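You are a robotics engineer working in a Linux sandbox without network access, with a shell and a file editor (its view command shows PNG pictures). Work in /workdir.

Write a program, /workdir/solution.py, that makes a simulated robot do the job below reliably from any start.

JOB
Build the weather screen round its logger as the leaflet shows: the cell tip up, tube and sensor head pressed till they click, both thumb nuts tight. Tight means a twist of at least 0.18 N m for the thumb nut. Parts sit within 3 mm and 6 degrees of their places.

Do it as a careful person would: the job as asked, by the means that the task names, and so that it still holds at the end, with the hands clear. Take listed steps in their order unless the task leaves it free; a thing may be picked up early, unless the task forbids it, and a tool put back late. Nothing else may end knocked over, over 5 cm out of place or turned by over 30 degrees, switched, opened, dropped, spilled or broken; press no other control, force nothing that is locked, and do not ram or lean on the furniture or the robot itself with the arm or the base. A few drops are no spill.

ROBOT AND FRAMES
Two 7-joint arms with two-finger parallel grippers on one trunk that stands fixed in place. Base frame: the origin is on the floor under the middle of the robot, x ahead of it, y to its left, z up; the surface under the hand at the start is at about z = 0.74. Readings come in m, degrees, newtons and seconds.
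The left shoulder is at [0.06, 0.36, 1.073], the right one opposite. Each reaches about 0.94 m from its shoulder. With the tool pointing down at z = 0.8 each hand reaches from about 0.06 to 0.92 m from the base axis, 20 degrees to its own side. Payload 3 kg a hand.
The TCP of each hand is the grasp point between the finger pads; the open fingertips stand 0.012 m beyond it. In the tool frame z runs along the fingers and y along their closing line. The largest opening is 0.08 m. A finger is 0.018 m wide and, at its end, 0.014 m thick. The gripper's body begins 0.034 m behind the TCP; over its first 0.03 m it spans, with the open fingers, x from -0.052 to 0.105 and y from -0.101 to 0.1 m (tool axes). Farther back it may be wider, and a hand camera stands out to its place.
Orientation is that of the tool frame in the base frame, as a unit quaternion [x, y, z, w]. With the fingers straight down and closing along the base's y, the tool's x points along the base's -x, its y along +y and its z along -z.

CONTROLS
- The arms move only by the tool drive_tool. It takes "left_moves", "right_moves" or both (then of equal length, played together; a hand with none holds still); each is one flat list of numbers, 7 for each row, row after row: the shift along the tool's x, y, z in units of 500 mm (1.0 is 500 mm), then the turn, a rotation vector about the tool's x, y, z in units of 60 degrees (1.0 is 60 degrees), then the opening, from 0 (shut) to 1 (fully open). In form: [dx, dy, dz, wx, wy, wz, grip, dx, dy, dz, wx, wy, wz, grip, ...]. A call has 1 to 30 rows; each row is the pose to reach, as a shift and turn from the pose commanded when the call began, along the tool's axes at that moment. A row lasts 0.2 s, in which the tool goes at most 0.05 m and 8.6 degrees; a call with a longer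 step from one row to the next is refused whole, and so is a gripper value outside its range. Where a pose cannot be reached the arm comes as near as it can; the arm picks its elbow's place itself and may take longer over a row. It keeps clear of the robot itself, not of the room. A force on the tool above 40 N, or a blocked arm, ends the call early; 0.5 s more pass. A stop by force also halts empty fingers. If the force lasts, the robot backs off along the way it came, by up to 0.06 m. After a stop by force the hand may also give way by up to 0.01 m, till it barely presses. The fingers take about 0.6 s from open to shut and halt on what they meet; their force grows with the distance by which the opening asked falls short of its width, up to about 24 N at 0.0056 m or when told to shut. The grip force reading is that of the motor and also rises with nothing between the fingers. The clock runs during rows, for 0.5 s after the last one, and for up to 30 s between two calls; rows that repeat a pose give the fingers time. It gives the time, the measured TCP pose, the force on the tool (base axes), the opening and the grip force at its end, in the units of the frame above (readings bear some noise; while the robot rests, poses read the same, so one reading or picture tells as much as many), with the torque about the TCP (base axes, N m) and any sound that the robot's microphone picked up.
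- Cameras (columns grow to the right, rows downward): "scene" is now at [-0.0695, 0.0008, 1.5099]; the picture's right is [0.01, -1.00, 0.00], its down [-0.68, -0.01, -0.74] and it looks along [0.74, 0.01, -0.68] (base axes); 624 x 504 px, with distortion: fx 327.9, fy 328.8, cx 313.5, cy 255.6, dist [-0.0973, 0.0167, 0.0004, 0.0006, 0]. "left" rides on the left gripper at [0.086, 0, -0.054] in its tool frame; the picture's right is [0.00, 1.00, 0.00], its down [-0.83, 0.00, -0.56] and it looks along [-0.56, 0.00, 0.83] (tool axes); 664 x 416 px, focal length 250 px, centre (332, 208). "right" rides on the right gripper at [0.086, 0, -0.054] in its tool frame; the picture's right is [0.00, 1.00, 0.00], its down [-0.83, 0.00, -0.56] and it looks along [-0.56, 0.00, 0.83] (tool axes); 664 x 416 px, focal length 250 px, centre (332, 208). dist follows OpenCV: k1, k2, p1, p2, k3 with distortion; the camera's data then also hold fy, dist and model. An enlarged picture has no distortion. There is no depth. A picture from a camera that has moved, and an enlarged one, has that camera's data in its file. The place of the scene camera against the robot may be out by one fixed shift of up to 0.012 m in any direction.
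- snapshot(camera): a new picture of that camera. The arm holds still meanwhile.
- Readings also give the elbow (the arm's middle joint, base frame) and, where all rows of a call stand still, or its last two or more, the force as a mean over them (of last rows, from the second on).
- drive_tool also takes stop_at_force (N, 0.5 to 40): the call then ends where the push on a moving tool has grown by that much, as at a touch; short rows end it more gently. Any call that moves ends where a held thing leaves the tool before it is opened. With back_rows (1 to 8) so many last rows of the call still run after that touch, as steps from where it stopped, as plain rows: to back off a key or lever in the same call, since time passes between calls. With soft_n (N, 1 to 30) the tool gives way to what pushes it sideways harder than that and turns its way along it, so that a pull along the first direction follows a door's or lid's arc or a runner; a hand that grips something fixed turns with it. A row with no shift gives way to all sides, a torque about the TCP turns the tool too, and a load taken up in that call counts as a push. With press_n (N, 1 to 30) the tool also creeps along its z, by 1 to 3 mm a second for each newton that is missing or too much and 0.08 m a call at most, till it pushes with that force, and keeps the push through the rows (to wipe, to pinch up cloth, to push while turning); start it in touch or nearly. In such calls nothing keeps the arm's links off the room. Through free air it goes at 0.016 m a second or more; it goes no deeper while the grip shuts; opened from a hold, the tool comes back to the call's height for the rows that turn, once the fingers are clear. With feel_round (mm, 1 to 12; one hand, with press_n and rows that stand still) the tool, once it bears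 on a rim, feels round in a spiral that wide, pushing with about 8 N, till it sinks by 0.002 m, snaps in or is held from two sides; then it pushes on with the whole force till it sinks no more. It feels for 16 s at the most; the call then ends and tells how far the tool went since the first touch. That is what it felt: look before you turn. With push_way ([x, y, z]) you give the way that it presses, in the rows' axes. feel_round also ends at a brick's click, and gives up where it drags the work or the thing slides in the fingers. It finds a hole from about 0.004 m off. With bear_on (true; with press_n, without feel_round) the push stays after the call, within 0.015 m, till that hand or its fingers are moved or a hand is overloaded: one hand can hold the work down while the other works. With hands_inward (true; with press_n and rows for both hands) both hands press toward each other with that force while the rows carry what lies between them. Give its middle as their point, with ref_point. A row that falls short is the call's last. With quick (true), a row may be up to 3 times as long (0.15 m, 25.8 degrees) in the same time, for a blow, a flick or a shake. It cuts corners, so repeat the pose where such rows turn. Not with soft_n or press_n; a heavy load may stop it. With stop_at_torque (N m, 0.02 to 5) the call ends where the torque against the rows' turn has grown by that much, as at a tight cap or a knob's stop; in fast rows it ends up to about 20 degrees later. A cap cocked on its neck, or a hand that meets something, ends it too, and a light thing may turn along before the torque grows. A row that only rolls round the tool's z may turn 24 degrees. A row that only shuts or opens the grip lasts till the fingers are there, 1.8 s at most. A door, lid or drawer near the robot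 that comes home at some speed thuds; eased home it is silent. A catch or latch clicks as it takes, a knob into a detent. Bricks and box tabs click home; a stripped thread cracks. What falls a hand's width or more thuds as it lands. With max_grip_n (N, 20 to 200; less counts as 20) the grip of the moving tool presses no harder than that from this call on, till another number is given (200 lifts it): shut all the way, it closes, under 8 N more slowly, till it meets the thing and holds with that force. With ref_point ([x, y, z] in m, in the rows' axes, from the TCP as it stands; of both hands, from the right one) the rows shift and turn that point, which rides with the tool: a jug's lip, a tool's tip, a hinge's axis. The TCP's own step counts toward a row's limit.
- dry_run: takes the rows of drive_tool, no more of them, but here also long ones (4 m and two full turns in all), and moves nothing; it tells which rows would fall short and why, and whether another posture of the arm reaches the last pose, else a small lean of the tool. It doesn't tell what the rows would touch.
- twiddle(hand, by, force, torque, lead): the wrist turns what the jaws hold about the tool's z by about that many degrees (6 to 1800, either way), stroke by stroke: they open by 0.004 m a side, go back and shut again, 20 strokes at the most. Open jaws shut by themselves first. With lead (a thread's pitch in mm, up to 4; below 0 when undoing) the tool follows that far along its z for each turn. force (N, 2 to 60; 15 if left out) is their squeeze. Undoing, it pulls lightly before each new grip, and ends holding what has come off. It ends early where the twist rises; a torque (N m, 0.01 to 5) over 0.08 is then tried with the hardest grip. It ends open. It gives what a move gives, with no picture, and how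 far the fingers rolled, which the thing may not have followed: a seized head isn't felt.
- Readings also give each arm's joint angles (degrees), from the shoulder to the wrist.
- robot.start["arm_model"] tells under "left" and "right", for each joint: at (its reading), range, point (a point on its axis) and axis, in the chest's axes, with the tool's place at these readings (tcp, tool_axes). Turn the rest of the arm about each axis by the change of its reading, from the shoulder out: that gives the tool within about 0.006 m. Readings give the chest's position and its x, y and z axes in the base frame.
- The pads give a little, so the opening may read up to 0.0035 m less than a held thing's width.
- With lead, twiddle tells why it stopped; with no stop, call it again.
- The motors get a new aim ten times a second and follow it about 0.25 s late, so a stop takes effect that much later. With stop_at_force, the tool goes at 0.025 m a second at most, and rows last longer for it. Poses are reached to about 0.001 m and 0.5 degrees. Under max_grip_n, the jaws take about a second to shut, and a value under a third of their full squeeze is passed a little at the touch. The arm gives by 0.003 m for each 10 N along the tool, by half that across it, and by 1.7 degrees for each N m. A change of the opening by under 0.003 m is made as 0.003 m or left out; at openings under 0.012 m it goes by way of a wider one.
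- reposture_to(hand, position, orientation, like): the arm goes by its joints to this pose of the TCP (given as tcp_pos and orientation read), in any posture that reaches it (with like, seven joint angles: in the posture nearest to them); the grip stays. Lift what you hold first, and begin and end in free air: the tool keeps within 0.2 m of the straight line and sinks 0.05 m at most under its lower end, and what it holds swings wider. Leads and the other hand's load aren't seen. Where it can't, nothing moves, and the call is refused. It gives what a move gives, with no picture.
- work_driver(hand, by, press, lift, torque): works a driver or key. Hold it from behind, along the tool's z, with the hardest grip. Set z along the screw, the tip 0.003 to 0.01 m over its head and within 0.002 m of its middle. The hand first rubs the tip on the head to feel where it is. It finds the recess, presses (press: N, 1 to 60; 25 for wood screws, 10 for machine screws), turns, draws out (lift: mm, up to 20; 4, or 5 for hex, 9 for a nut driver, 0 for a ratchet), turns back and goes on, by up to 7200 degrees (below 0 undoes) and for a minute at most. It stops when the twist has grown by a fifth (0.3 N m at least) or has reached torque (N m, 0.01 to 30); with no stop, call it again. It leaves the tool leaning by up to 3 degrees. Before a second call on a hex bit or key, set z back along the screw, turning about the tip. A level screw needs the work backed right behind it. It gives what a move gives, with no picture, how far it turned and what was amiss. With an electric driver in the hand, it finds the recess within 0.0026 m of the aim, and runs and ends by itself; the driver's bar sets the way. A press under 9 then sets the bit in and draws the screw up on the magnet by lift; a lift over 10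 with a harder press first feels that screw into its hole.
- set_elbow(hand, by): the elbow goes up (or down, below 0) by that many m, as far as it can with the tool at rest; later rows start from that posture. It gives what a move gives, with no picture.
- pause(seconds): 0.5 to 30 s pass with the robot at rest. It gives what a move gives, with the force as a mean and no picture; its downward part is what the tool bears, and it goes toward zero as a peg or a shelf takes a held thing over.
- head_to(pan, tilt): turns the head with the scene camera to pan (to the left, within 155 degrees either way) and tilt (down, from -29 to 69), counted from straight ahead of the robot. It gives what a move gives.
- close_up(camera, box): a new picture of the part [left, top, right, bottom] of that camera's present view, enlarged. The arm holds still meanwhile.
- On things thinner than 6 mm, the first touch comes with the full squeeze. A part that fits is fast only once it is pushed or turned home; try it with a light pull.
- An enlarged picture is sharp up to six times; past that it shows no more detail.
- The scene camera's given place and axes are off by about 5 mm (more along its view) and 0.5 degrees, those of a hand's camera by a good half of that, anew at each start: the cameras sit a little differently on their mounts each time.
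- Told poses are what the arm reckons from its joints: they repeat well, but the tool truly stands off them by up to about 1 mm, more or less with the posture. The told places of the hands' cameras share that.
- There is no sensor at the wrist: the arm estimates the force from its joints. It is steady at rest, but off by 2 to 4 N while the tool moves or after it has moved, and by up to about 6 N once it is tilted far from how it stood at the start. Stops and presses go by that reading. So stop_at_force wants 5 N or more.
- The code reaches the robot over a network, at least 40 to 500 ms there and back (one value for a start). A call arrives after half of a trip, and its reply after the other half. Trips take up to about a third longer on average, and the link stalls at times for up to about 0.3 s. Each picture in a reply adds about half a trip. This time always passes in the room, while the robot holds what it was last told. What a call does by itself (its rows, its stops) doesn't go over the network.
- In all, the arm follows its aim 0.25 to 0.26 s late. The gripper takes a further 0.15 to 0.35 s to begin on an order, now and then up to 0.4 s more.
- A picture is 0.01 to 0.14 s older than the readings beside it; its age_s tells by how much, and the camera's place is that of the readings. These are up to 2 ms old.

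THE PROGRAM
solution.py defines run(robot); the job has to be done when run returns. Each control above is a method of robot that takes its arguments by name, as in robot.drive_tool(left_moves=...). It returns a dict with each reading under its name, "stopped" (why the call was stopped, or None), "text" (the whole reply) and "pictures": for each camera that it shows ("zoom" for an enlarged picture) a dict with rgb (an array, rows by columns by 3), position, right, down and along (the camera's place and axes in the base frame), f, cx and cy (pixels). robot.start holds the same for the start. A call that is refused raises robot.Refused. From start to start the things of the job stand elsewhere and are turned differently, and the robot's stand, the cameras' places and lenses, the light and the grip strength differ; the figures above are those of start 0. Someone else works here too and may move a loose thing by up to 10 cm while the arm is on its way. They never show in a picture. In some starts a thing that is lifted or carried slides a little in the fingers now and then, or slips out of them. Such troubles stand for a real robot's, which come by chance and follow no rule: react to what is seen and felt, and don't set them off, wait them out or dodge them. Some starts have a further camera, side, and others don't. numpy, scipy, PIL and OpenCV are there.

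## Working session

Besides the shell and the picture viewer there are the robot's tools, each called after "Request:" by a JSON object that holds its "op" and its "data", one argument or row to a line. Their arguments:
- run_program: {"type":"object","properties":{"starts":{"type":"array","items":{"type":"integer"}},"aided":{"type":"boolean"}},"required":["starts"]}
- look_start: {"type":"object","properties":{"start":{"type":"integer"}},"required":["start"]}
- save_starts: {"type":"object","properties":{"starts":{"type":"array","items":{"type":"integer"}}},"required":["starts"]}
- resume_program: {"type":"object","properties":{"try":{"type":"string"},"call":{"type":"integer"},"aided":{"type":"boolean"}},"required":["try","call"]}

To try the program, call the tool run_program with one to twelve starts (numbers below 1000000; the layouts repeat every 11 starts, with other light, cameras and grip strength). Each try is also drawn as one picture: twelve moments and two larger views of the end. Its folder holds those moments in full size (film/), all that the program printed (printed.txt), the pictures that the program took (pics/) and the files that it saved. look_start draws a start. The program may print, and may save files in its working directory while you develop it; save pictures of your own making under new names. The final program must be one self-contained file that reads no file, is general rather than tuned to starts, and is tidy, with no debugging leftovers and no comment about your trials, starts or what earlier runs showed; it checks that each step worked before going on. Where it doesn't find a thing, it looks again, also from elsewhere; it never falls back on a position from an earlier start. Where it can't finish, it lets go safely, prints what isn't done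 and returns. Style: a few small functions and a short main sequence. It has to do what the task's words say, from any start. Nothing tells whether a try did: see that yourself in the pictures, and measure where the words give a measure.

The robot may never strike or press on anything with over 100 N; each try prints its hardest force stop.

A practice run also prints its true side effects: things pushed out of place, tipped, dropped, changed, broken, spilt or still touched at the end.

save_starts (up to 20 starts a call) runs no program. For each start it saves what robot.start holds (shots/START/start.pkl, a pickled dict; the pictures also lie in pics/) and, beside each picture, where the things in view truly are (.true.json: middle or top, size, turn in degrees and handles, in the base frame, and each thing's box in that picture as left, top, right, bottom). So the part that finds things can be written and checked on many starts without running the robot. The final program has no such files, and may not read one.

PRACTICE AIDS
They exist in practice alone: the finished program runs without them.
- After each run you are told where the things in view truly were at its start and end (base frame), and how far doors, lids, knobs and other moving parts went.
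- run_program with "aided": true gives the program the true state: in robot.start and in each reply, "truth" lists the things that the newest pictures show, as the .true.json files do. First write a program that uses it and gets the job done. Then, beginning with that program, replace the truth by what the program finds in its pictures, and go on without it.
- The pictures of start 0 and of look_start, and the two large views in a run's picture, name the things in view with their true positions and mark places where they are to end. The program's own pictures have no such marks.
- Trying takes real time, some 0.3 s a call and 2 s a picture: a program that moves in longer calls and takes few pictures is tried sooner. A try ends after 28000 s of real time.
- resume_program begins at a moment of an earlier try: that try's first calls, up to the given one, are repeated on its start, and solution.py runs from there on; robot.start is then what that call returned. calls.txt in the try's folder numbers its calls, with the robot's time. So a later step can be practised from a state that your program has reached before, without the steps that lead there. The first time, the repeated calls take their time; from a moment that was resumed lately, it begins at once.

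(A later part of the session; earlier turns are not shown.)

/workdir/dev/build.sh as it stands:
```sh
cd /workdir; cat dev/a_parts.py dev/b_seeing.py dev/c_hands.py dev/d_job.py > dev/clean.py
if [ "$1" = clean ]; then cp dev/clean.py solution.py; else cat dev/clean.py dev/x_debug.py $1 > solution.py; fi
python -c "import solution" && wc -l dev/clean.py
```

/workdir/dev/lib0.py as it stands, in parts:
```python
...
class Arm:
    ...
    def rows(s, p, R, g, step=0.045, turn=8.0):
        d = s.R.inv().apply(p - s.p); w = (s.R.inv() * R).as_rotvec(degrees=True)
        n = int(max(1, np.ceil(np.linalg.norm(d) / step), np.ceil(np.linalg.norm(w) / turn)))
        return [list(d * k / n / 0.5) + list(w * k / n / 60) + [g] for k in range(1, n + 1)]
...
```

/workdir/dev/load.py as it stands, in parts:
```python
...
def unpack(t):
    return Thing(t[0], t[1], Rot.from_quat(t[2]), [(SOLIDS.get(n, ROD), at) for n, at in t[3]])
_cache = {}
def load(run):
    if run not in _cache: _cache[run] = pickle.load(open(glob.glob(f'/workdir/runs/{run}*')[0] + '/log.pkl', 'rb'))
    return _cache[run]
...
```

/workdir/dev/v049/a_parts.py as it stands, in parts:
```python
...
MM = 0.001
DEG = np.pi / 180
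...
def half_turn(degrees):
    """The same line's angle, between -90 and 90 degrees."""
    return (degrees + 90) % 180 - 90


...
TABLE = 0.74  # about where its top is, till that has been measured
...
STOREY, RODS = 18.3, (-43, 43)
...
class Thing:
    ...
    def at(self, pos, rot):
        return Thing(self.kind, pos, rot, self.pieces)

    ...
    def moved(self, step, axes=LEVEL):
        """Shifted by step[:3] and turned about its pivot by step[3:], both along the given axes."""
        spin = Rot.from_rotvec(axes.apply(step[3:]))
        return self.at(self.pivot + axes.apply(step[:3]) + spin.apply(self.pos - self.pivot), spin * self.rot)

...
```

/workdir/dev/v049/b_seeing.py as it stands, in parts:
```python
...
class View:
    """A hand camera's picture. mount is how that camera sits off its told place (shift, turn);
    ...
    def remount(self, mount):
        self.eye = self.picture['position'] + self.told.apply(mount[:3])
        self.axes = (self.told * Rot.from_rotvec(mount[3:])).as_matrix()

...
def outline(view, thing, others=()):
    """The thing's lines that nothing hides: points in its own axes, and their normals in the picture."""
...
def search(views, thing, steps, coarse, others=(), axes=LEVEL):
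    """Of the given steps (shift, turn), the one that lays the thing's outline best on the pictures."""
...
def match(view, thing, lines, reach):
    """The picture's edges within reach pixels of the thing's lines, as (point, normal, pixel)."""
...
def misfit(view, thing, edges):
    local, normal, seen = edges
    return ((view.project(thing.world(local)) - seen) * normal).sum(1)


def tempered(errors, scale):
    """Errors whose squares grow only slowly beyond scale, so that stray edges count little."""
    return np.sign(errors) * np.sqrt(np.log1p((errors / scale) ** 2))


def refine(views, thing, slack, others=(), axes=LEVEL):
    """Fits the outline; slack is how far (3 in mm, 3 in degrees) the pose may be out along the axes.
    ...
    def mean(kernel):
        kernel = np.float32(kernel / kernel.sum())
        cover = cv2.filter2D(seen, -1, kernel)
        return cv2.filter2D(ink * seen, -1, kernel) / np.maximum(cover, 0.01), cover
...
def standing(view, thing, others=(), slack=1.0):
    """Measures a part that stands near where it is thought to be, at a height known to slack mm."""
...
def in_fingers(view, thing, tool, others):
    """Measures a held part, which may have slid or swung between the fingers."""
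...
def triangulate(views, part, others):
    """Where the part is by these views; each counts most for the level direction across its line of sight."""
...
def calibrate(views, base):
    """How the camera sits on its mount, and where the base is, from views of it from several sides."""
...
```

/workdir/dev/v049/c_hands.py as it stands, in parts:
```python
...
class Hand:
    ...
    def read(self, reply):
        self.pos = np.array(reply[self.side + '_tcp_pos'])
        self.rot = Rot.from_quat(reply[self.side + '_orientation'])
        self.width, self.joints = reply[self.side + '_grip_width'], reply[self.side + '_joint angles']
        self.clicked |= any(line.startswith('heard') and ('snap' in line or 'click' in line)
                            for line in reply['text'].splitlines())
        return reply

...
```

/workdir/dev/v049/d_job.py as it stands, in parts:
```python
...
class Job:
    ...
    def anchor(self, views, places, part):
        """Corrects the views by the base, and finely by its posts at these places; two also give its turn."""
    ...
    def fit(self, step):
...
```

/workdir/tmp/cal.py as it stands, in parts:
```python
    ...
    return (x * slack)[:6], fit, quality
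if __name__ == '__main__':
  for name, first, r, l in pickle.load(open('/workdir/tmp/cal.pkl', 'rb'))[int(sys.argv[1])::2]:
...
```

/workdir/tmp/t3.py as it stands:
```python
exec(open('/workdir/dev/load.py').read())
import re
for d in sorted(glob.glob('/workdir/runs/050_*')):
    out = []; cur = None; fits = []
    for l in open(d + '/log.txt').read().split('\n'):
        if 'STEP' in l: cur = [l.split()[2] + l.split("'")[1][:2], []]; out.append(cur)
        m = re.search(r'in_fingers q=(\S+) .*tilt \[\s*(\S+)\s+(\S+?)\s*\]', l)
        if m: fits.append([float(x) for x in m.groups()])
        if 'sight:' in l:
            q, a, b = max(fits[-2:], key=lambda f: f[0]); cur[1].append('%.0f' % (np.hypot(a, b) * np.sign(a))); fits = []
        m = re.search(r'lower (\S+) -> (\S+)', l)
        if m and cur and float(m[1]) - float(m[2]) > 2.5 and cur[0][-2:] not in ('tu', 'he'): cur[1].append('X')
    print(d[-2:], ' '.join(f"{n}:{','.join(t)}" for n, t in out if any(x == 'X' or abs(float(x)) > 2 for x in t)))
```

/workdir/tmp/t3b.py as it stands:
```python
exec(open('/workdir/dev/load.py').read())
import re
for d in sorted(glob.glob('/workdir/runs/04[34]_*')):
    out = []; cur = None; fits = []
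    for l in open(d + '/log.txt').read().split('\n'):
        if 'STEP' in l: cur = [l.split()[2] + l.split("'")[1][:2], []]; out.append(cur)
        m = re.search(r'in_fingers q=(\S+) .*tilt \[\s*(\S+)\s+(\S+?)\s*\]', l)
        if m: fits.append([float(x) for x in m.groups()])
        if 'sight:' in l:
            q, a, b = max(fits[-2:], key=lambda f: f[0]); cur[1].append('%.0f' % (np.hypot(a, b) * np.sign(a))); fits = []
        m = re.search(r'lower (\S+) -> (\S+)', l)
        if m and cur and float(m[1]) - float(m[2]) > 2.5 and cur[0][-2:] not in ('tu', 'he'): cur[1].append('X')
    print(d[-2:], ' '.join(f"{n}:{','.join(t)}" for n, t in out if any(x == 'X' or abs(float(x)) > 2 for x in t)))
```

```bash
cd /workdir; sed -n '/^def calibrate/,$p' dev/v046/b_seeing.py; cat tmp/mkcal.py; head -12 tmp/cal.py; sed -n 1,40p runs/050_start107/log.txt | cut -c1-170; nproc
```

```text
def calibrate(views, base):
    """How the camera sits on its mount, and where the base is, from views of it from several sides."""
    slack, x = np.array([5, 5, 5, 1, 1, 1, 20, 20, 20, 0, 0, 10]) * np.tile(np.repeat([MM, DEG], 3), 2), np.zeros(12)
    fits = [standing(view, base, slack=5)[0] for view in views]
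    for reach in (3.0, 2.0, 1.5):
        edges = [match(view, fit, outline(view, fit), reach) for view, fit in zip(views, fits)]

        def errors(x, scale):
            for view in views:
                view.remount((x * slack)[:6])
            trial = base.moved((x * slack)[6:])
            return np.concatenate([x] + [tempered(misfit(v, trial, e), scale) for v, e in zip(views, edges)])
        for scale in 8 * reach / 3, reach / 3:
            x = least_squares(errors, x, args=(scale,)).x
        fits = [base.moved((x * slack)[6:])] * len(views)
    quality = (abs(errors(x, scale)[12:]) < 1).sum() / sum(len(outline(view, fits[0])[0]) for view in views)
    return (x * slack)[:6], fits[0], quality


exec(open('/workdir/dev/load.py').read())
import re
out = []
for d in sorted(glob.glob('/workdir/runs/03[49]_*') + glob.glob('/workdir/runs/04[3478]_*')):
    run = os.path.basename(d); L = load(run)
    first = max([f for f in L['fits'] if f['views'][0][0] == 0], key=lambda f: f['q'])
    out.append((run[9:], first['thing'], L['views'][1:6], L['views'][8:13])); _cache.clear()
pickle.dump(out, open('/workdir/tmp/cal.pkl', 'wb')); print(len(out))
exec(open('/workdir/dev/load.py').read())
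def mk(e, jolt=None):
    pic = dict(e['picture']); pic['rgb'] = cv2.imdecode(pic['rgb'], 1)
    if jolt is not None:
        told = Rot.from_matrix(np.array([pic[k] for k in ('right', 'down', 'along')]).T)
        pic['position'] = pic['position'] + told.apply(jolt[:3])
        pic['right'], pic['down'], pic['along'] = (told * Rot.from_rotvec(jolt[3:])).as_matrix().T
    return View(pic, np.zeros(6), e['hands'], e['white'])
def calibrate2(views, base):
    slack, x = np.array([5, 5, 5, 1, 1, 1, 20, 20, 20, 0, 0, 10]) * np.tile(np.repeat([MM, DEG], 3), 2), np.zeros(12)

    def errors(x, edges, scale):
   4.3   fit0 v[0] standing q=0.43 base [747.5 -28.6 734.3] tilt [0. 0.] yaw 0.0
   4.3   fit1 v[0] standing q=0.86 base [747.4 -28.5 734.4] tilt [0. 0.] yaw -88.4
   4.3   fit2 v[0] standing q=0.13 base [651.8 120.4 739.6] tilt [0. 0.] yaw 0.0
   4.3   fit3 v[0] standing q=0.16 base [651.4 119.9 740.6] tilt [0. 0.] yaw -85.4
   4.3   fit4 v[0] standing q=0.21 base [829.6 136.9 739.8] tilt [0. 0.] yaw 0.0
   4.3   fit5 v[0] standing q=0.21 base [831.  138.  737.9] tilt [0. 0.] yaw -73.2
  22.3 calibrated right [ 0.6 -1.3 -6.9  0.8  2.8 -1.2] base [742.5 -28.9 740.1] tilt [0. 0.] yaw -89.1 [-3.4  0.  -0.1]
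  25.9 survey v6 right (0.66, 0.3) spacer(626,-320,748) spacer(627,-269,748) spacer(626,-370,748) spacer(627,-219,748) spacer(677,-320,748) spacer(677,-270,748) spacer(62
  30.5 survey v7 right (0.87, 0.3) spacer(626,-320,748) spacer(627,-269,748) spacer(626,-370,748) spacer(627,-219,748) spacer(677,-320,748) spacer(677,-270,748) spacer(62
  35.2   wound right [ 71.4 -17.5 -68.  133.4 -19.6  54.7  16.4]
  37.6   unwound right [ 15.6  -6.8 -14.1 134.3  -1.9  51.9   3. ]
  54.5 calibrated left [ 1.8 -1.  -9.9 -5.2 -1.5 -3.7] base [743.4 -28.7 739.8] tilt [0. 0.] yaw -89.1 [-2.2  0.  -3.4]
  58.4 survey v13 left (0.66, 0.3) spacer(626,-320,748) spacer(627,-269,748) spacer(626,-370,748) spacer(627,-219,748) spacer(677,-320,748) spacer(677,-270,748) spacer(62
  62.5 survey v14 left (0.87, 0.3) spacer(626,-320,748) spacer(627,-269,748) spacer(626,-370,748) spacer(627,-219,748) spacer(677,-320,748) spacer(677,-270,748) spacer(62
  62.5 STEP 0 Step(kind='spacer', x=-43, mouth=136.5, leave=96.5, home=31.0) call 42 q3 [-14, -44]
  62.5  plan spacer [ 677.9 -168.8  748.1] tilt [0. 0.] yaw 0.0 ('right', '(-0,10)', '(1,10)')
  67.0   wound left [ 73.9 -10.  -53.1 139.9   2.6  26.1 -27.5]
  68.9   unwound left [ 35.3  -6.1 -13.9 139.5  16.1  27.  -37.1]
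  74.4   fit6 v[15] standing q=1.00 spacer [ 675.9 -170.   749.6] tilt [0. 0.] yaw 0.0
  78.8   lower 16.1 -> 15.9
  86.3   fit7 v[16] in_fingers q=1.00 spacer [743.9  14.2 888.9] tilt [-0.6 -0.3] yaw 0.4
  86.3   fit8 v[16] in_fingers q=1.00 spacer [743.9  14.2 888.9] tilt [-0.6 -0.3] yaw 0.4
  86.3   fit9 v[16] in_fingers q=1.00 spacer [743.9  14.2 888.9] tilt [-0.8 -0.3] yaw 0.4
  86.3   fit10 v[16] in_fingers q=1.00 spacer [743.9  14.2 888.9] tilt [-0.8 -0.3] yaw 0.4
  86.3   fit11 v[16] align q=0.90 base [743.7 -28.8 740.2] tilt [0. 0.] yaw -89.1
  86.3   fit12 v[17] align q=0.80 base [743.3 -28.8 740.1] tilt [0. 0.] yaw -89.1
  86.3   fit13 v[16] align q=0.90 base [743.5 -28.7 739.8] tilt [0. 0.] yaw -89.1
  86.3   fit14 v[17] align q=0.99 base [743.5 -28.6 739.9] tilt [0. 0.] yaw -89.1
  86.3   fit15 v[16] align q=1.00 spacer [744.1  14.3 889.5] tilt [-0.8 -0.3] yaw 0.4
  86.3   fit16 v[17] align q=0.91 spacer [744.3  14.1 890. ] tilt [-0.8 -0.3] yaw 0.4
  86.3   sight: shift [1.1 0.3 0.4] in base [-43.    2.6 149. ] dyaw 89.5 w 12.2
  89.8   lower 8.8 -> 8.7
  93.1   lower 35.1 -> 34.9
  95.7   fit17 v[18] align q=0.62 base [743.5 -28.7 740. ] tilt [0. 0.] yaw -89.1
  95.7   fit18 v[18] is_home q=1.00 spacer [742.9  14.2 771. ] tilt [-0.2 -0.2] yaw -89.1
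  95.7   height 0.2 True
  95.7 STEP 1 Step(kind='spacer', x=43, mouth=136.5, leave=96.5, home=31.0) call 63 q3 [-3, -14]
  95.7  plan spacer [ 627.4 -168.5  748.3] tilt [0. 0.] yaw 0.0 ('right', '(-0,10)', '(1,10)')
 102.6   fit19 v[19] standing q=1.00 spacer [ 625.9 -169.4  749.6] tilt [0. 0.] yaw 0.0
 105.8   lower 16.4 -> 16.6
2
```

```bash
cd /workdir; cat > tmp/cal5.py <<'EOF'
exec(open('/workdir/dev/load.py').read())
def mk(e, m=np.zeros(6)):
    pic = dict(e['picture']); pic['rgb'] = cv2.imdecode(pic['rgb'], 1)
    return View(pic, m, e['hands'], e['white'])
if not os.path.exists('/workdir/tmp/cal5.pkl'):
    out = []
    for d in sorted(glob.glob('/workdir/runs/04[349]_*') + glob.glob('/workdir/runs/050_*')):
        run = os.path.basename(d); L = load(run)
        first = max([f for f in L['fits'] if f['views'][0][0] == 0], key=lambda f: f['q'])
        plates = []
        for f in L['fits']:
            if f['why'] == 'standing' and f['thing'][0] in ('ring', 'roof') and f['q'] > 0.6:
                e = L['views'][f['views'][0][0]]; v = mk(e, e['mount']); t = unpack(f['thing'])
                for _ in range(3): t, q = refine([v], t, [3, 3, 5, 1, 1, 0])
                plates.append((e['side'], {k: x for k, x in e['picture'].items() if k != 'rgb'}, (t.pos - v.eye) @ v.axes, t.axis @ v.axes, q))
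        out.append((run[9:], first['thing'], L['views'][1:6], L['views'][8:13], plates)); _cache.clear()
    pickle.dump(out, open('/workdir/tmp/cal5.pkl', 'wb'))
DATA = pickle.load(open('/workdir/tmp/cal5.pkl', 'rb'))
def old(views, base, fits=None, x0=None, prior=(5, 5, 5, 1, 1, 1), reaches=(3.0, 2.0, 1.5), scales=(8, 1), table=0):
    slack, x = np.array([*prior, 20, 20, 20, 0, 0, 10]) * np.tile(np.repeat([MM, DEG], 3), 2), np.zeros(12)
    if x0 is not None: x[:6] = x0 / slack[:6]
    for v in views: v.remount((x * slack)[:6])
    fits = fits or [standing(view, base, slack=5)[0] for view in views]
    for reach in reaches:
        edges = [match(view, fit, outline(view, fit), reach) for view, fit in zip(views, fits)]
        def errors(x, scale):
            for view in views:
                view.remount((x * slack)[:6])
            trial = base.moved((x * slack)[6:])
            return np.concatenate([x, table * tempered(trial.pos[2:] - TABLE, 1.5 * MM)] + [tempered(misfit(v, trial, e), scale) for v, e in zip(views, edges)])
        for scale in scales:
            x = least_squares(errors, x, args=(scale * reach / 3,)).x
        fits = [base.moved((x * slack)[6:])] * len(views)
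    return (x * slack)[:6], fits[0]
def both(views, base, **k):
    m, b = calibrate(views, base)
    return old(views, b, [b] * 5, m, **k)
def judge(name, f):
    res = {'right': [], 'left': []}
    for run, first, r, l, plates in DATA:
        base = unpack(first)
        for side, es in ('right', r), ('left', l):
            m, base = f([mk(e) for e in es], base); rows = []
            for s, pic, p, ax, q in plates:
                if s == side:
                    told = Rot.from_matrix(np.array([pic[k] for k in ('right', 'down', 'along')]).T); R = told * Rot.from_rotvec(m[3:])
                    rows.append([(pic['position'] + told.apply(m[:3]) + R.apply(p))[2] * 1000 - 740, *R.apply(ax)[:2] / DEG])
            res[side].append([*np.mean(rows, 0), base.pos[2] * 1000 - 740, *m * 1000])
    np.set_printoptions(precision=2)
    for side, a in res.items(): print(name, side, 'mean', np.mean(a, 0), '\n          std', np.std(a, 0), 'max', np.abs(a - np.mean(a, 0)).max(0)[:4], flush=True)
    return res
if __name__ == '__main__':
    print('plate z, tilt x y, base z, mount')
    judge('new', calibrate); judge('old', old); judge('both', both)
EOF
time python tmp/cal5.py
```

```text
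plate z, tilt x y, base z, mount
numpy/_core/fromnumeric.py:3860: RuntimeWarning: Mean of empty slice.
  return _methods._mean(a, axis=axis, dtype=dtype,
numpy/_core/_methods.py:144: RuntimeWarning: invalid value encountered in scalar divide
  ret = ret.dtype.type(ret / rcount)
Traceback (most recent call last):
  File "/workdir/tmp/cal5.py", line 54, in <module>
    judge('new', calibrate); judge('old', old); judge('both', both)
    ~~~~~^^^^^^^^^^^^^^^^^^
  File "/workdir/tmp/cal5.py", line 48, in judge
    res[side].append([*np.mean(rows, 0), base.pos[2] * 1000 - 740, *m * 1000])
                     ^^^^^^^^^^^^^^^^^^^^^^^^^^^^^^^^^^^^^^^^^^^^^^^^^^^^^^^^
TypeError: Value after * must be an iterable, not numpy.float64

real	0m44.174s
user	0m43.116s
sys	0m2.248s
```

```bash
cd /workdir; sed -i 's/^            res\[side\].append/            if rows: res[side].append/' tmp/cal5.py; time python tmp/cal5.py; grep -h "standing.*roof" runs/050_*/log.txt | cut -c1-120 | head -14
```

```text
plate z, tilt x y, base z, mount
new right mean [ 0.63 -0.27  0.05  0.24  0.   -0.29 -3.06 -0.93  0.76 -0.72] 
          std [0.56 0.11 0.1  0.33 1.59 1.29 3.58 2.16 2.67 1.67] max [1.53 0.28 0.21 0.98]
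new left mean [ 0.96 -0.15  0.05  0.17  0.12 -0.21 -2.56 -2.57 -0.27  1.18] 
          std [0.65 0.1  0.1  0.6  1.44 1.63 3.   2.63 2.74 1.98] max [1.98 0.21 0.21 2.15]
old right mean [ 0.73 -0.27  0.06  0.6  -0.15  0.04 -2.87 -0.74  1.08 -1.44] 
          std [0.86 0.1  0.1  0.79 1.83 1.48 3.77 2.68 3.2  2.8 ] max [3.26 0.36 0.21 3.24]
old left mean [ 0.74 -0.13  0.02  0.42  0.32  0.07 -2.   -2.06 -0.7   2.24] 
          std [0.57 0.07 0.06 0.49 1.65 2.02 3.23 3.67 3.88 3.66] max [1.21 0.2  0.12 1.31]
both right mean [ 0.73 -0.27  0.06  0.6  -0.15  0.04 -2.87 -0.75  1.08 -1.4 ] 
          std [0.86 0.1  0.1  0.78 1.83 1.47 3.77 2.68 3.19 2.89] max [3.27 0.36 0.21 3.21]
both left mean [ 0.68 -0.13  0.03  0.36  0.31  0.04 -1.95 -2.   -0.69  2.17] 
          std [0.67 0.07 0.06 0.62 1.65 2.01 3.22 3.68 3.8  3.45] max [1.98 0.2  0.16 2.25]
 627.0   fit265 v[89] standing q=0.58 roof [ 807.3 -202.7  739.8] tilt [0. 0.] yaw -76.7
 630.9   fit275 v[91] standing q=0.75 roof [ 859.1 -217.9  740.3] tilt [0. 0.] yaw -81.2
 586.4   fit252 v[87] standing q=0.71 roof [ 817.2 -226.2  740.3] tilt [0. 0.] yaw -59.8
 667.1   fit244 v[85] standing q=0.75 roof [ 912.1 -173.   740.4] tilt [0. 0.] yaw -89.2
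 587.3   fit264 v[89] standing q=0.70 roof [ 880.5 -246.9  740.6] tilt [0. 0.] yaw 80.1
 728.7   fit265 v[89] standing q=0.67 roof [ 806.  -225.2  740.7] tilt [0. 0.] yaw -79.0
 585.1   fit263 v[89] standing q=0.60 roof [ 807.9 -199.1  740.3] tilt [0. 0.] yaw -79.5
 637.5   fit244 v[85] standing q=0.68 roof [ 849.5 -204.2  740.6] tilt [0. 0.] yaw 74.9
 693.4   fit253 v[87] standing q=0.79 roof [ 847.4 -203.3  740.2] tilt [0. 0.] yaw -90.0
 582.5   fit233 v[83] standing q=0.60 roof [ 845.7 -204.5  741.1] tilt [0. 0.] yaw 75.8
 637.9   fit242 v[85] standing q=0.72 roof [ 791.3 -254.9  741.1] tilt [0. 0.] yaw 90.0
 617.8   fit254 v[87] standing q=0.69 roof [ 808.5 -202.3  740.6] tilt [0. 0.] yaw -76.3
real	2m58.287s
user	3m34.673s
sys	0m8.364s
```

```bash
cd /workdir; sed "s/runs\/050/runs\/0[34]9/" tmp/t3.py > tmp/t3b.py; python tmp/t3b.py; for r in 107:5 115:5 116:11 105:2 109:5; do echo == $r; awk -v s="STEP ${r#*:} " 'index($0,s){p=1;next} /STEP/{p=0} p' runs/050_start${r%:*}/log.txt | grep -E "sight|lower|press|#|anchor" | cut -c1-150; done
```

```text
68 0sp:-3,-0 1sp:-3,-0 3sp:-3,0 4sp:-3 6sp:-3,-0 7sp:-3 9sp:-3 10sp:-4,1 15sp:-3,1 16sp:-4,-0
69 0sp:-9,5,2 1sp:-3 4sp:-3 7sp:-3 15sp:-5,-5,X 16sp:-3
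70 0sp:-3,0 1sp:-3,-0 4sp:-3,0 7sp:-3,0 9sp:-3,0 10sp:-3,0 15sp:-3 16sp:-3,-0 19nu:-1,0,X,0
71 1sp:-3,1 3sp:-3,-1 6sp:-4,-0 7sp:-3,1 8ri:1,X,2,0 9sp:-3 10sp:-4,-0,X,1 16sp:-5,-4,-0,X,-1,X,-3,-1,X,-4,-0,X,X 16sp:-3,X,-0,X
72 0sp:-3 4sp:-4,1 6sp:-3 8ri:-0,X,-4,0 10sp:-3,1 19nu:-1,0,X,0,X
73 0sp:-9,-1,X,-3,-0,X 1sp:-3,1 4sp:-3,-1 7sp:-3 9sp:-3 13ce:4,-0 15sp:-3
74 1sp:-3 3sp:-4,0 6sp:-4,1 9sp:-3,1 10sp:-3 16sp:-3,-5,-1,X,-1,X
75 0sp:-4,-0 1sp:-4,0 3sp:-3,-0,X 4sp:-3,-0 6sp:-4,0 7sp:-3,-1 9sp:-3,-0 10sp:-4,0 15sp:-4,0 16sp:-3
76 0sp:-3 1sp:-3,-0 3sp:-3,0 4sp:-3,-1 6sp:-3,-0 9sp:-3,-0 10sp:-3,-0 13ce:2,X,-1 16sp:-10,-1,X,-1,X,-2
77 0sp:-4,0 1sp:-3,-1 3sp:-4,0 4sp:-3 6sp:-4,0 7sp:-3,-0 10sp:-3,-0 15sp:-3 16sp:-3
78 4sp:-3 7sp:-3 10sp:-3 15sp:-3 16sp:-3
04 
98 13ce:3
== 107:5
 224.3   lower 14.1 -> 14.2
 232.4   fit81 v[36, 37] anchor q=0.82 base [743.6 -28.7 739.9] tilt [0. 0.] yaw -88.4
 232.4   sight: shift [ 0.9 -0.9  0.7] in base [  1.3   0.6 149.3] dyaw -0.6 w 55.4
 236.9   lower 9.2 -> 5.1
 240.3   fit92 v[38, 39] anchor q=0.81 base [743.4 -28.7 739.8] tilt [0. 0.] yaw -88.5
 240.3   sight: shift [ 0.4 -0.5 -0.2] in base [  0.6  -0.3 147.8] dyaw -0.1 w 55.4
 244.8   lower 9.1 -> 9.3
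 247.0    #166 left [743.1 -28.1 874.9] w 55.4 F [0.6, 0.9, -0.4] ["stopped in row 8 (left hand): the force on the tool changed by as much as was aske
 247.0   lower 33.6 -> 11.5
 250.6    #167 left [743.3 -27.7 841.5] w 55.4 F [1.7, -1.2, 1.3] ['stopped in row 13 (left hand): it sank and bears again, or is held from two sides;
 250.6   press 10 {'feel_round': 3} [  0.2   0.4 -33.4]
== 115:5
 239.4   lower 15.6 -> 15.9
 247.6   fit81 v[36, 37] anchor q=0.86 base [745.3  -8.7 740.2] tilt [0. 0.] yaw -89.0
 247.6   sight: shift [-0.1 -1.6  0.6] in base [  1.7   0.5 149.4] dyaw -0.8 w 55.4
 252.6   lower 9.2 -> 5.5
 256.4   fit92 v[38, 39] anchor q=0.87 base [745.3  -8.7 740.2] tilt [0. 0.] yaw -89.1
 256.4   sight: shift [ 0.1  0.3 -0.3] in base [ -0.1  -0.1 148.4] dyaw -0.2 w 55.4
 261.1   lower 8.8 -> 9.6
 263.4    #165 left [744.8  -8.  875.3] w 55.4 F [-0.1, -0.4, 0.0] ["stopped in row 8 (left hand): the force on the tool changed by as much as was ask
 263.4   lower 33.0 -> 10.8
 267.2    #166 left [744.5  -7.3 842.9] w 55.4 F [0.5, 0.3, 0.6] ['stopped in row 13 (left hand): it sank and bears again, or is held from two sides; 
 267.2   press 10 {'feel_round': 3} [ -0.3   0.7 -32.4]
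== 116:11
 422.2   lower 14.1 -> 14.2
 431.2   fit163 v[60, 61] anchor q=0.79 base [788.  -19.7 740.8] tilt [0. 0.] yaw -78.1
 431.2   sight: shift [-0.5 -0.6  0. ] in base [  0.1  -1.1 149.4] dyaw -1.3 w 55.4
 436.4    #278 left [789.7 -18.9 893.5] w 55.4 F [2.9, 1.0, -0.4] ["stopped in row 8 (left hand): the force on the tool changed by as much as was aske
 436.4   lower 9.3 -> 3.8
 438.8   fit174 v[62, 63] anchor q=0.82 base [788.2 -19.7 740.8] tilt [0. 0.] yaw -78.0
 438.8   sight: shift [ 0.3 -0.1 -0.1] in base [  0.5   1.  147.8] dyaw -0.2 w 55.4
 443.6   lower 9.0 -> 3.3
 448.7    #285 left [787.3 -19.1 860.3] w 55.4 F [2.2, -1.0, 0.9] ['stopped in row 13 (left hand): it sank and bears again, or is held from two sides;
 448.7   press 10 {'feel_round': 3} [ -2.3  -0.2 -33.5]
 449.8   lower 1.6 -> 0.1
== 105:2
 139.1   lower 15.0 -> 14.9
 147.1   fit43 v[24, 25] anchor q=0.47 base [789.  -19.9 740.2] tilt [0. 0.] yaw -78.2
 147.1   sight: shift [ 0.7 -1.  -0.1] in base [  1.   -0.2 148.2] dyaw -1.8 w 56.4
 151.5   lower 8.6 -> 4.6
 155.2   fit54 v[26, 27] anchor q=0.46 base [787.6 -20.7 740.2] tilt [0. 0.] yaw -78.4
 155.2   sight: shift [-0.8 -0.4 -0.3] in base [  0.1  -0.4 148.9] dyaw -0.0 w 56.4
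 159.9   lower 9.3 -> 10.0
 163.1   lower 33.1 -> 32.8
== 109:5
 223.6   lower 13.7 -> 13.7
 231.4   fit81 v[36, 37] anchor q=0.79 base [742.9 -18.2 739.6] tilt [0. 0.] yaw -91.2
 231.4   sight: shift [ 0.4 -1.1  0.6] in base [  1.    0.8 149.6] dyaw -1.4 w 55.4
 235.6   lower 8.6 -> 5.4
 239.1   fit92 v[38, 39] anchor q=0.82 base [742.8 -18.2 739.6] tilt [0. 0.] yaw -91.1
 239.1   sight: shift [ 0.7 -0.8 -0.1] in base [  1.2   0.8 148.6] dyaw -0.8 w 55.4
 241.1   fit103 v[40, 41] anchor q=0.76 base [742.9 -18.2 739.5] tilt [0. 0.] yaw -91.0
 241.1   sight: shift [ 0.3  0.5 -0.7] in base [ -0.9   0.6 147.7] dyaw -0.1 w 55.4
 245.4   lower 9.6 -> 10.0
 248.6   lower 33.4 -> 33.6
```

```bash
cd /workdir; sed -n 60,64p runs/046_start99/calls.txt | cut -c1-260; for r in 039 043 044 046 049 050; do echo -n "$r: "; for d in runs/${r}_*; do echo -n "$(grep -c 'stop_at_force.\{1,3\}11' $d/calls.txt) "; done; echo; done; diff <(sed '/======== dev-only/,$d' runs/044_start90/solution.py) <(cat dev/v046/[abcd]_*.py) | head -150
```

```text
60 98.9 s drive_tool
61 100.2 s drive_tool
62 101.4 s drive_tool
63 101.5 s close_up
64 103.1 s drive_tool
039: 0 0 0 0 0 0 0 0 0 0 0 
043: 0 0 
044: 0 0 0 0 0 0 0 0 0 0 0 0 
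046: 0 0 0 0 0 0 0 0 0 0 0 0 
049: 0 0 
050: 0 0 0 0 0 0 0 0 0 0 0 0 
584a585,586
>     if kind in WIDE:  # a plate that lies on another makes one blob with it
>         places = [place + aside for place in places for aside in (0 * Z, *round_z(8) * 55 * MM)]
1257,1258d1258
< 
< 
```

```bash
cd /workdir; cat > tmp/cal6.py <<'EOF'
__name__ = 'x'; exec(open('/workdir/tmp/cal5.py').read())
import re
class J(Job):
    def __init__(self, base): self.base = base
def sight(es, mounts, base, part):
    views = [mk(e, mounts[e['side']]) for e in es]; job = J(base)
    tool = es[0]['hands'][es[0]['side'] == 'left'][1]
    part, quality = in_fingers(views[0], part, tool, [base])
    offset = part.pos - views[0].eye
    job.anchor(views, RODS, part)
    part = triangulate(views, part.at(views[0].eye + offset, part.rot), [base])
    return np.r_[(part.pos - base.pos) * 1000, half_turn(part.yaw - base.yaw), base.yaw]
if len(sys.argv) > 1:
  for d in sorted(glob.glob(f'/workdir/runs/{sys.argv[1]}_*')):
    run = os.path.basename(d); L = load(run); _, first, r, l, _ = [x for x in DATA if x[0] == run[9:]][0]
    cals = []
    for f in calibrate, both:
        mr, b = f([mk(e) for e in r], unpack(first)); ml, b = f([mk(e) for e in l], b); cals.append((dict(right=mr, left=ml), b))
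    print(run, 'dm right', (cals[1][0]['right'] - cals[0][0]['right']) * 1000, 'left', (cals[1][0]['left'] - cals[0][0]['left']) * 1000)
    for block in open(d + '/log.txt').read().split('STEP')[1:]:
        m = re.search(r'fit(\d+) v\[(\d+), (\d+)\] anchor', block)
        if not m: continue
        f = L['fits'][int(re.search(r'fit(\d+) v\[\d+\] in_fingers', block)[1])]
        es = [L['views'][int(m[k])] for k in (2, 3)]; b0 = unpack(f['others'][0])
        res = []
        for mounts, b in cals:
            b.pieces = b0.pieces; res.append(sight(es, mounts, b, unpack(f['start'])))
        low = re.findall(r'lower (\S+) -> (\S+)', block)[1]
        print('   ', block.split()[0], 'X' if float(low[0]) - float(low[1]) > 2.5 else ' ', (res[1] - res[0])[:4], end='')
    print(flush=True); _cache.clear()
EOF
time python tmp/cal6.py 050
```

```text
050_start105 dm right [ 0.   0.2  0.2 -0.1 -0.1 -0.3] left [ 0.5  1.  -0.2  1.2 -1.6  2.9]
    2 X [0.2 0.1 0.  0.2]    5   [ 0.   0.  -0.2  0.3]    8   [-0.1 -0.  -0.2  0.2]    11 X [-0.1 -0.  -0.2  0.1]    17   [-0.2  0.2 -0.6 -0. ]
050_start106 dm right [-0.2  0.4 -0.  -0.6  0.6  1.3] left [-0.4 -0.1  0.9  1.8  1.7  3.5]
    2   [-0.  -0.3 -0.2  0.2]    5   [-0.1 -0.3 -0.4  0.1]    8   [-0.  -0.2  0.   0.3]    11   [-0.2 -0.2 -0.2  0.3]    17   [ 0.1 -0.1  0.   0. ]
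050_start107 dm right [-0.2  0.2  0.  -0.7  0.9 -1.7] left [ 0.5  0.8  0.2  0.5 -0.7 -3.3]
    2   [ 0.7  0.2 -0.5  0.1]    5 X [ 0.4  0.2 -0.6  0.1]    8   [-0.2  0.  -0.4  0.1]    11   [ 0.6  0.1 -0.4 -0.1]    17   [ 0.1 -0.  -0.3  0.1]
050_start108 dm right [ 0.5  0.3 -0.2 -0.3 -2.   1.9] left [ 0.7  0.   2.5  4.6 -0.3  1.8]
    2   [ 0.3 -0.2 -0.9 -0.5]    5   [-0.4 -0.5  0.   0.2]    8   [-0.3 -0.3 -0.4  0.2]    11   [-0.3 -0.3 -0.4  0.1]    17   [-0.1  0.2  0.4 -0.4]
050_start109 dm right [-0.3  0.7 -0.5 -0.4  0.7 -3.1] left [ 0.4 -0.1  1.1  0.5 -1.5  2.3]
    2   [ 0.2  0.2 -0.5  0.3]    5 X [ 0.   0.2 -0.6  0.3]    8   [-0.3 -0.6 -0.2 -0. ]    11   [-0.1 -0.1 -0.5 -0.1]    17   [ 0.2  0.1  0.1 -0.5]
050_start110 dm right [ 0.1 -0.4  0.7 -0.4 -0.4  0.3] left [-0.3  0.1 -0.1  0.3  1.6  0.5]
    2   [-0.1 -0.1 -0.   0.4]    5   [-0.  -0.1  0.  -0.1]    8   [ 0.1 -0.1  0.1  0.3]    11   [ 0.1 -0.1  0.1  0.3]    17 X [ 0.8 -1.1 -1.  -0.4]
050_start111 dm right [-0.6  0.7 -0.4  1.3  1.4 -1.9] left [ 0.5  0.4  0.4  0.6 -1.6  0.6]
    2   [ 0.4  0.  -0.2 -0.1]    5   [ 0.2  0.1 -0.4 -1. ]    8   [ 0.1 -0.  -0.7 -0.2]    11   [ 0.2  0.2 -0.3 -0.1]    17 X [-0.   0.6  1.3  0.2]
050_start112 dm right [-0.4  0.5  0.2  0.9  0.8 -0.5] left [ 0.5  0.1  1.2  0.4 -1.2  0.7]
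    2   [-0.1 -0.3 -0.5 -0. ]    5   [ 0.4  0.1 -0.7 -0.1]    8   [-0.1 -0.4 -0.5 -0. ]    11   [ 0.   0.1 -0.5 -0.1]    17   [ 0.2  0.1 -0.2 -0.4]
050_start113 dm right [ 0.4  0.3 -0.1  0.2 -1.4 -0.1] left [ 0.3  0.5  0.3 -0.1 -1.   0.3]
    2   [ 0.3  0.2 -0.7 -0. ]    5   [ 0.2  0.2 -0.5  0.1]    8   [-0.1 -0.3 -0.5  0.1]    11   [-0.   0.  -0.3  0. ]    17   [ 0.1  0.1 -0.2 -0.1]
050_start114 dm right [ 0.2 -0.   0.7 -0.6 -1.2  2.8] left [-0.1 -0.   0.4 -0.6  0.6 -0.7]
    2   [ 0.3  0.1 -0.7 -0. ]    5   [ 0.5  0.1 -0.5 -0.3]    8   [-0.  -0.  -0.4  0.2]    11   [-0.  -0.  -0.2  0.2]    17   [ 0.3 -0.1 -0.6 -0.1]
050_start115 dm right [-0.  -0.   0.7 -0.2 -0.  -2.3] left [-0.3  0.4  0.4 -0.1  0.4  0. ]
    2   [ 0.   0.2 -0.4  0.9]    5 X [ 0.2  0.2 -0.4  0.8]    8   [-0.2 -0.3 -0.4 -0. ]    11   [-0.1  0.  -0.4  0.4]    17   [ 0.   0.1 -0.6 -0.4]
050_start116 dm right [ 0.   0.5 -0.1 -0.7  0.2  2. ] left [ 0.2  0.6  0.5  0.4 -1.1  1.2]
    2   [ 0.3  0.1 -0.4  0. ]    5   [ 0.4  0.1 -0.6 -0.1]    8   [ 0.  -0.  -0.7 -0.1]    11 X [ 0.   0.  -0.5 -0.1]    17 X [ 0.1 -0.1 -0.3 -0.1]
real	2m40.094s
user	2m46.063s
sys	0m5.106s
```

```bash
cd /workdir; sh dev/build.sh clean; awk 'length>120' solution.py; python - <<'EOF'
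import ast, re, collections
s = open('/workdir/solution.py').read(); t = ast.parse(s)
names = [n.name for n in ast.walk(t) if isinstance(n, (ast.FunctionDef, ast.ClassDef))]
names += [x.id for n in t.body if isinstance(n, ast.Assign) for tg in n.targets for x in ast.walk(tg) if isinstance(x, ast.Name)]
names += [a.asname or a.name for n in t.body if isinstance(n, (ast.Import, ast.ImportFrom)) for a in n.names]
print('unused', [n for n in set(names) if len(re.findall(r'\b' + n + r'\b', s)) < 2])
print('longest', sorted(((n.end_lineno - n.lineno + 1, n.name) for n in ast.walk(t) if isinstance(n, ast.FunctionDef)), reverse=True)[:6])
print(re.findall(r'.*(?:open\(|print\(|truth|pickle).*', s))
EOF
tail -5 solution.py
```

```text
1265 dev/clean.py
unused ['run']
longest [(27, 'edges'), (26, 'approach'), (23, 'calibrate'), (22, 'refine'), (17, 'tighten'), (16, 'blobs')]
["        print('The weather screen is built.')", "        print(f'Stopped: {trouble}. Not done:', ', '.join(f'{action.__name__} {step.kind}' for action, step in to_do))"]
            del to_do[0]
        print('The weather screen is built.')
    except job.troubles as trouble:
        print(f'Stopped: {trouble}. Not done:', ', '.join(f'{action.__name__} {step.kind}' for action, step in to_do))
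    job.stand_clear()
```

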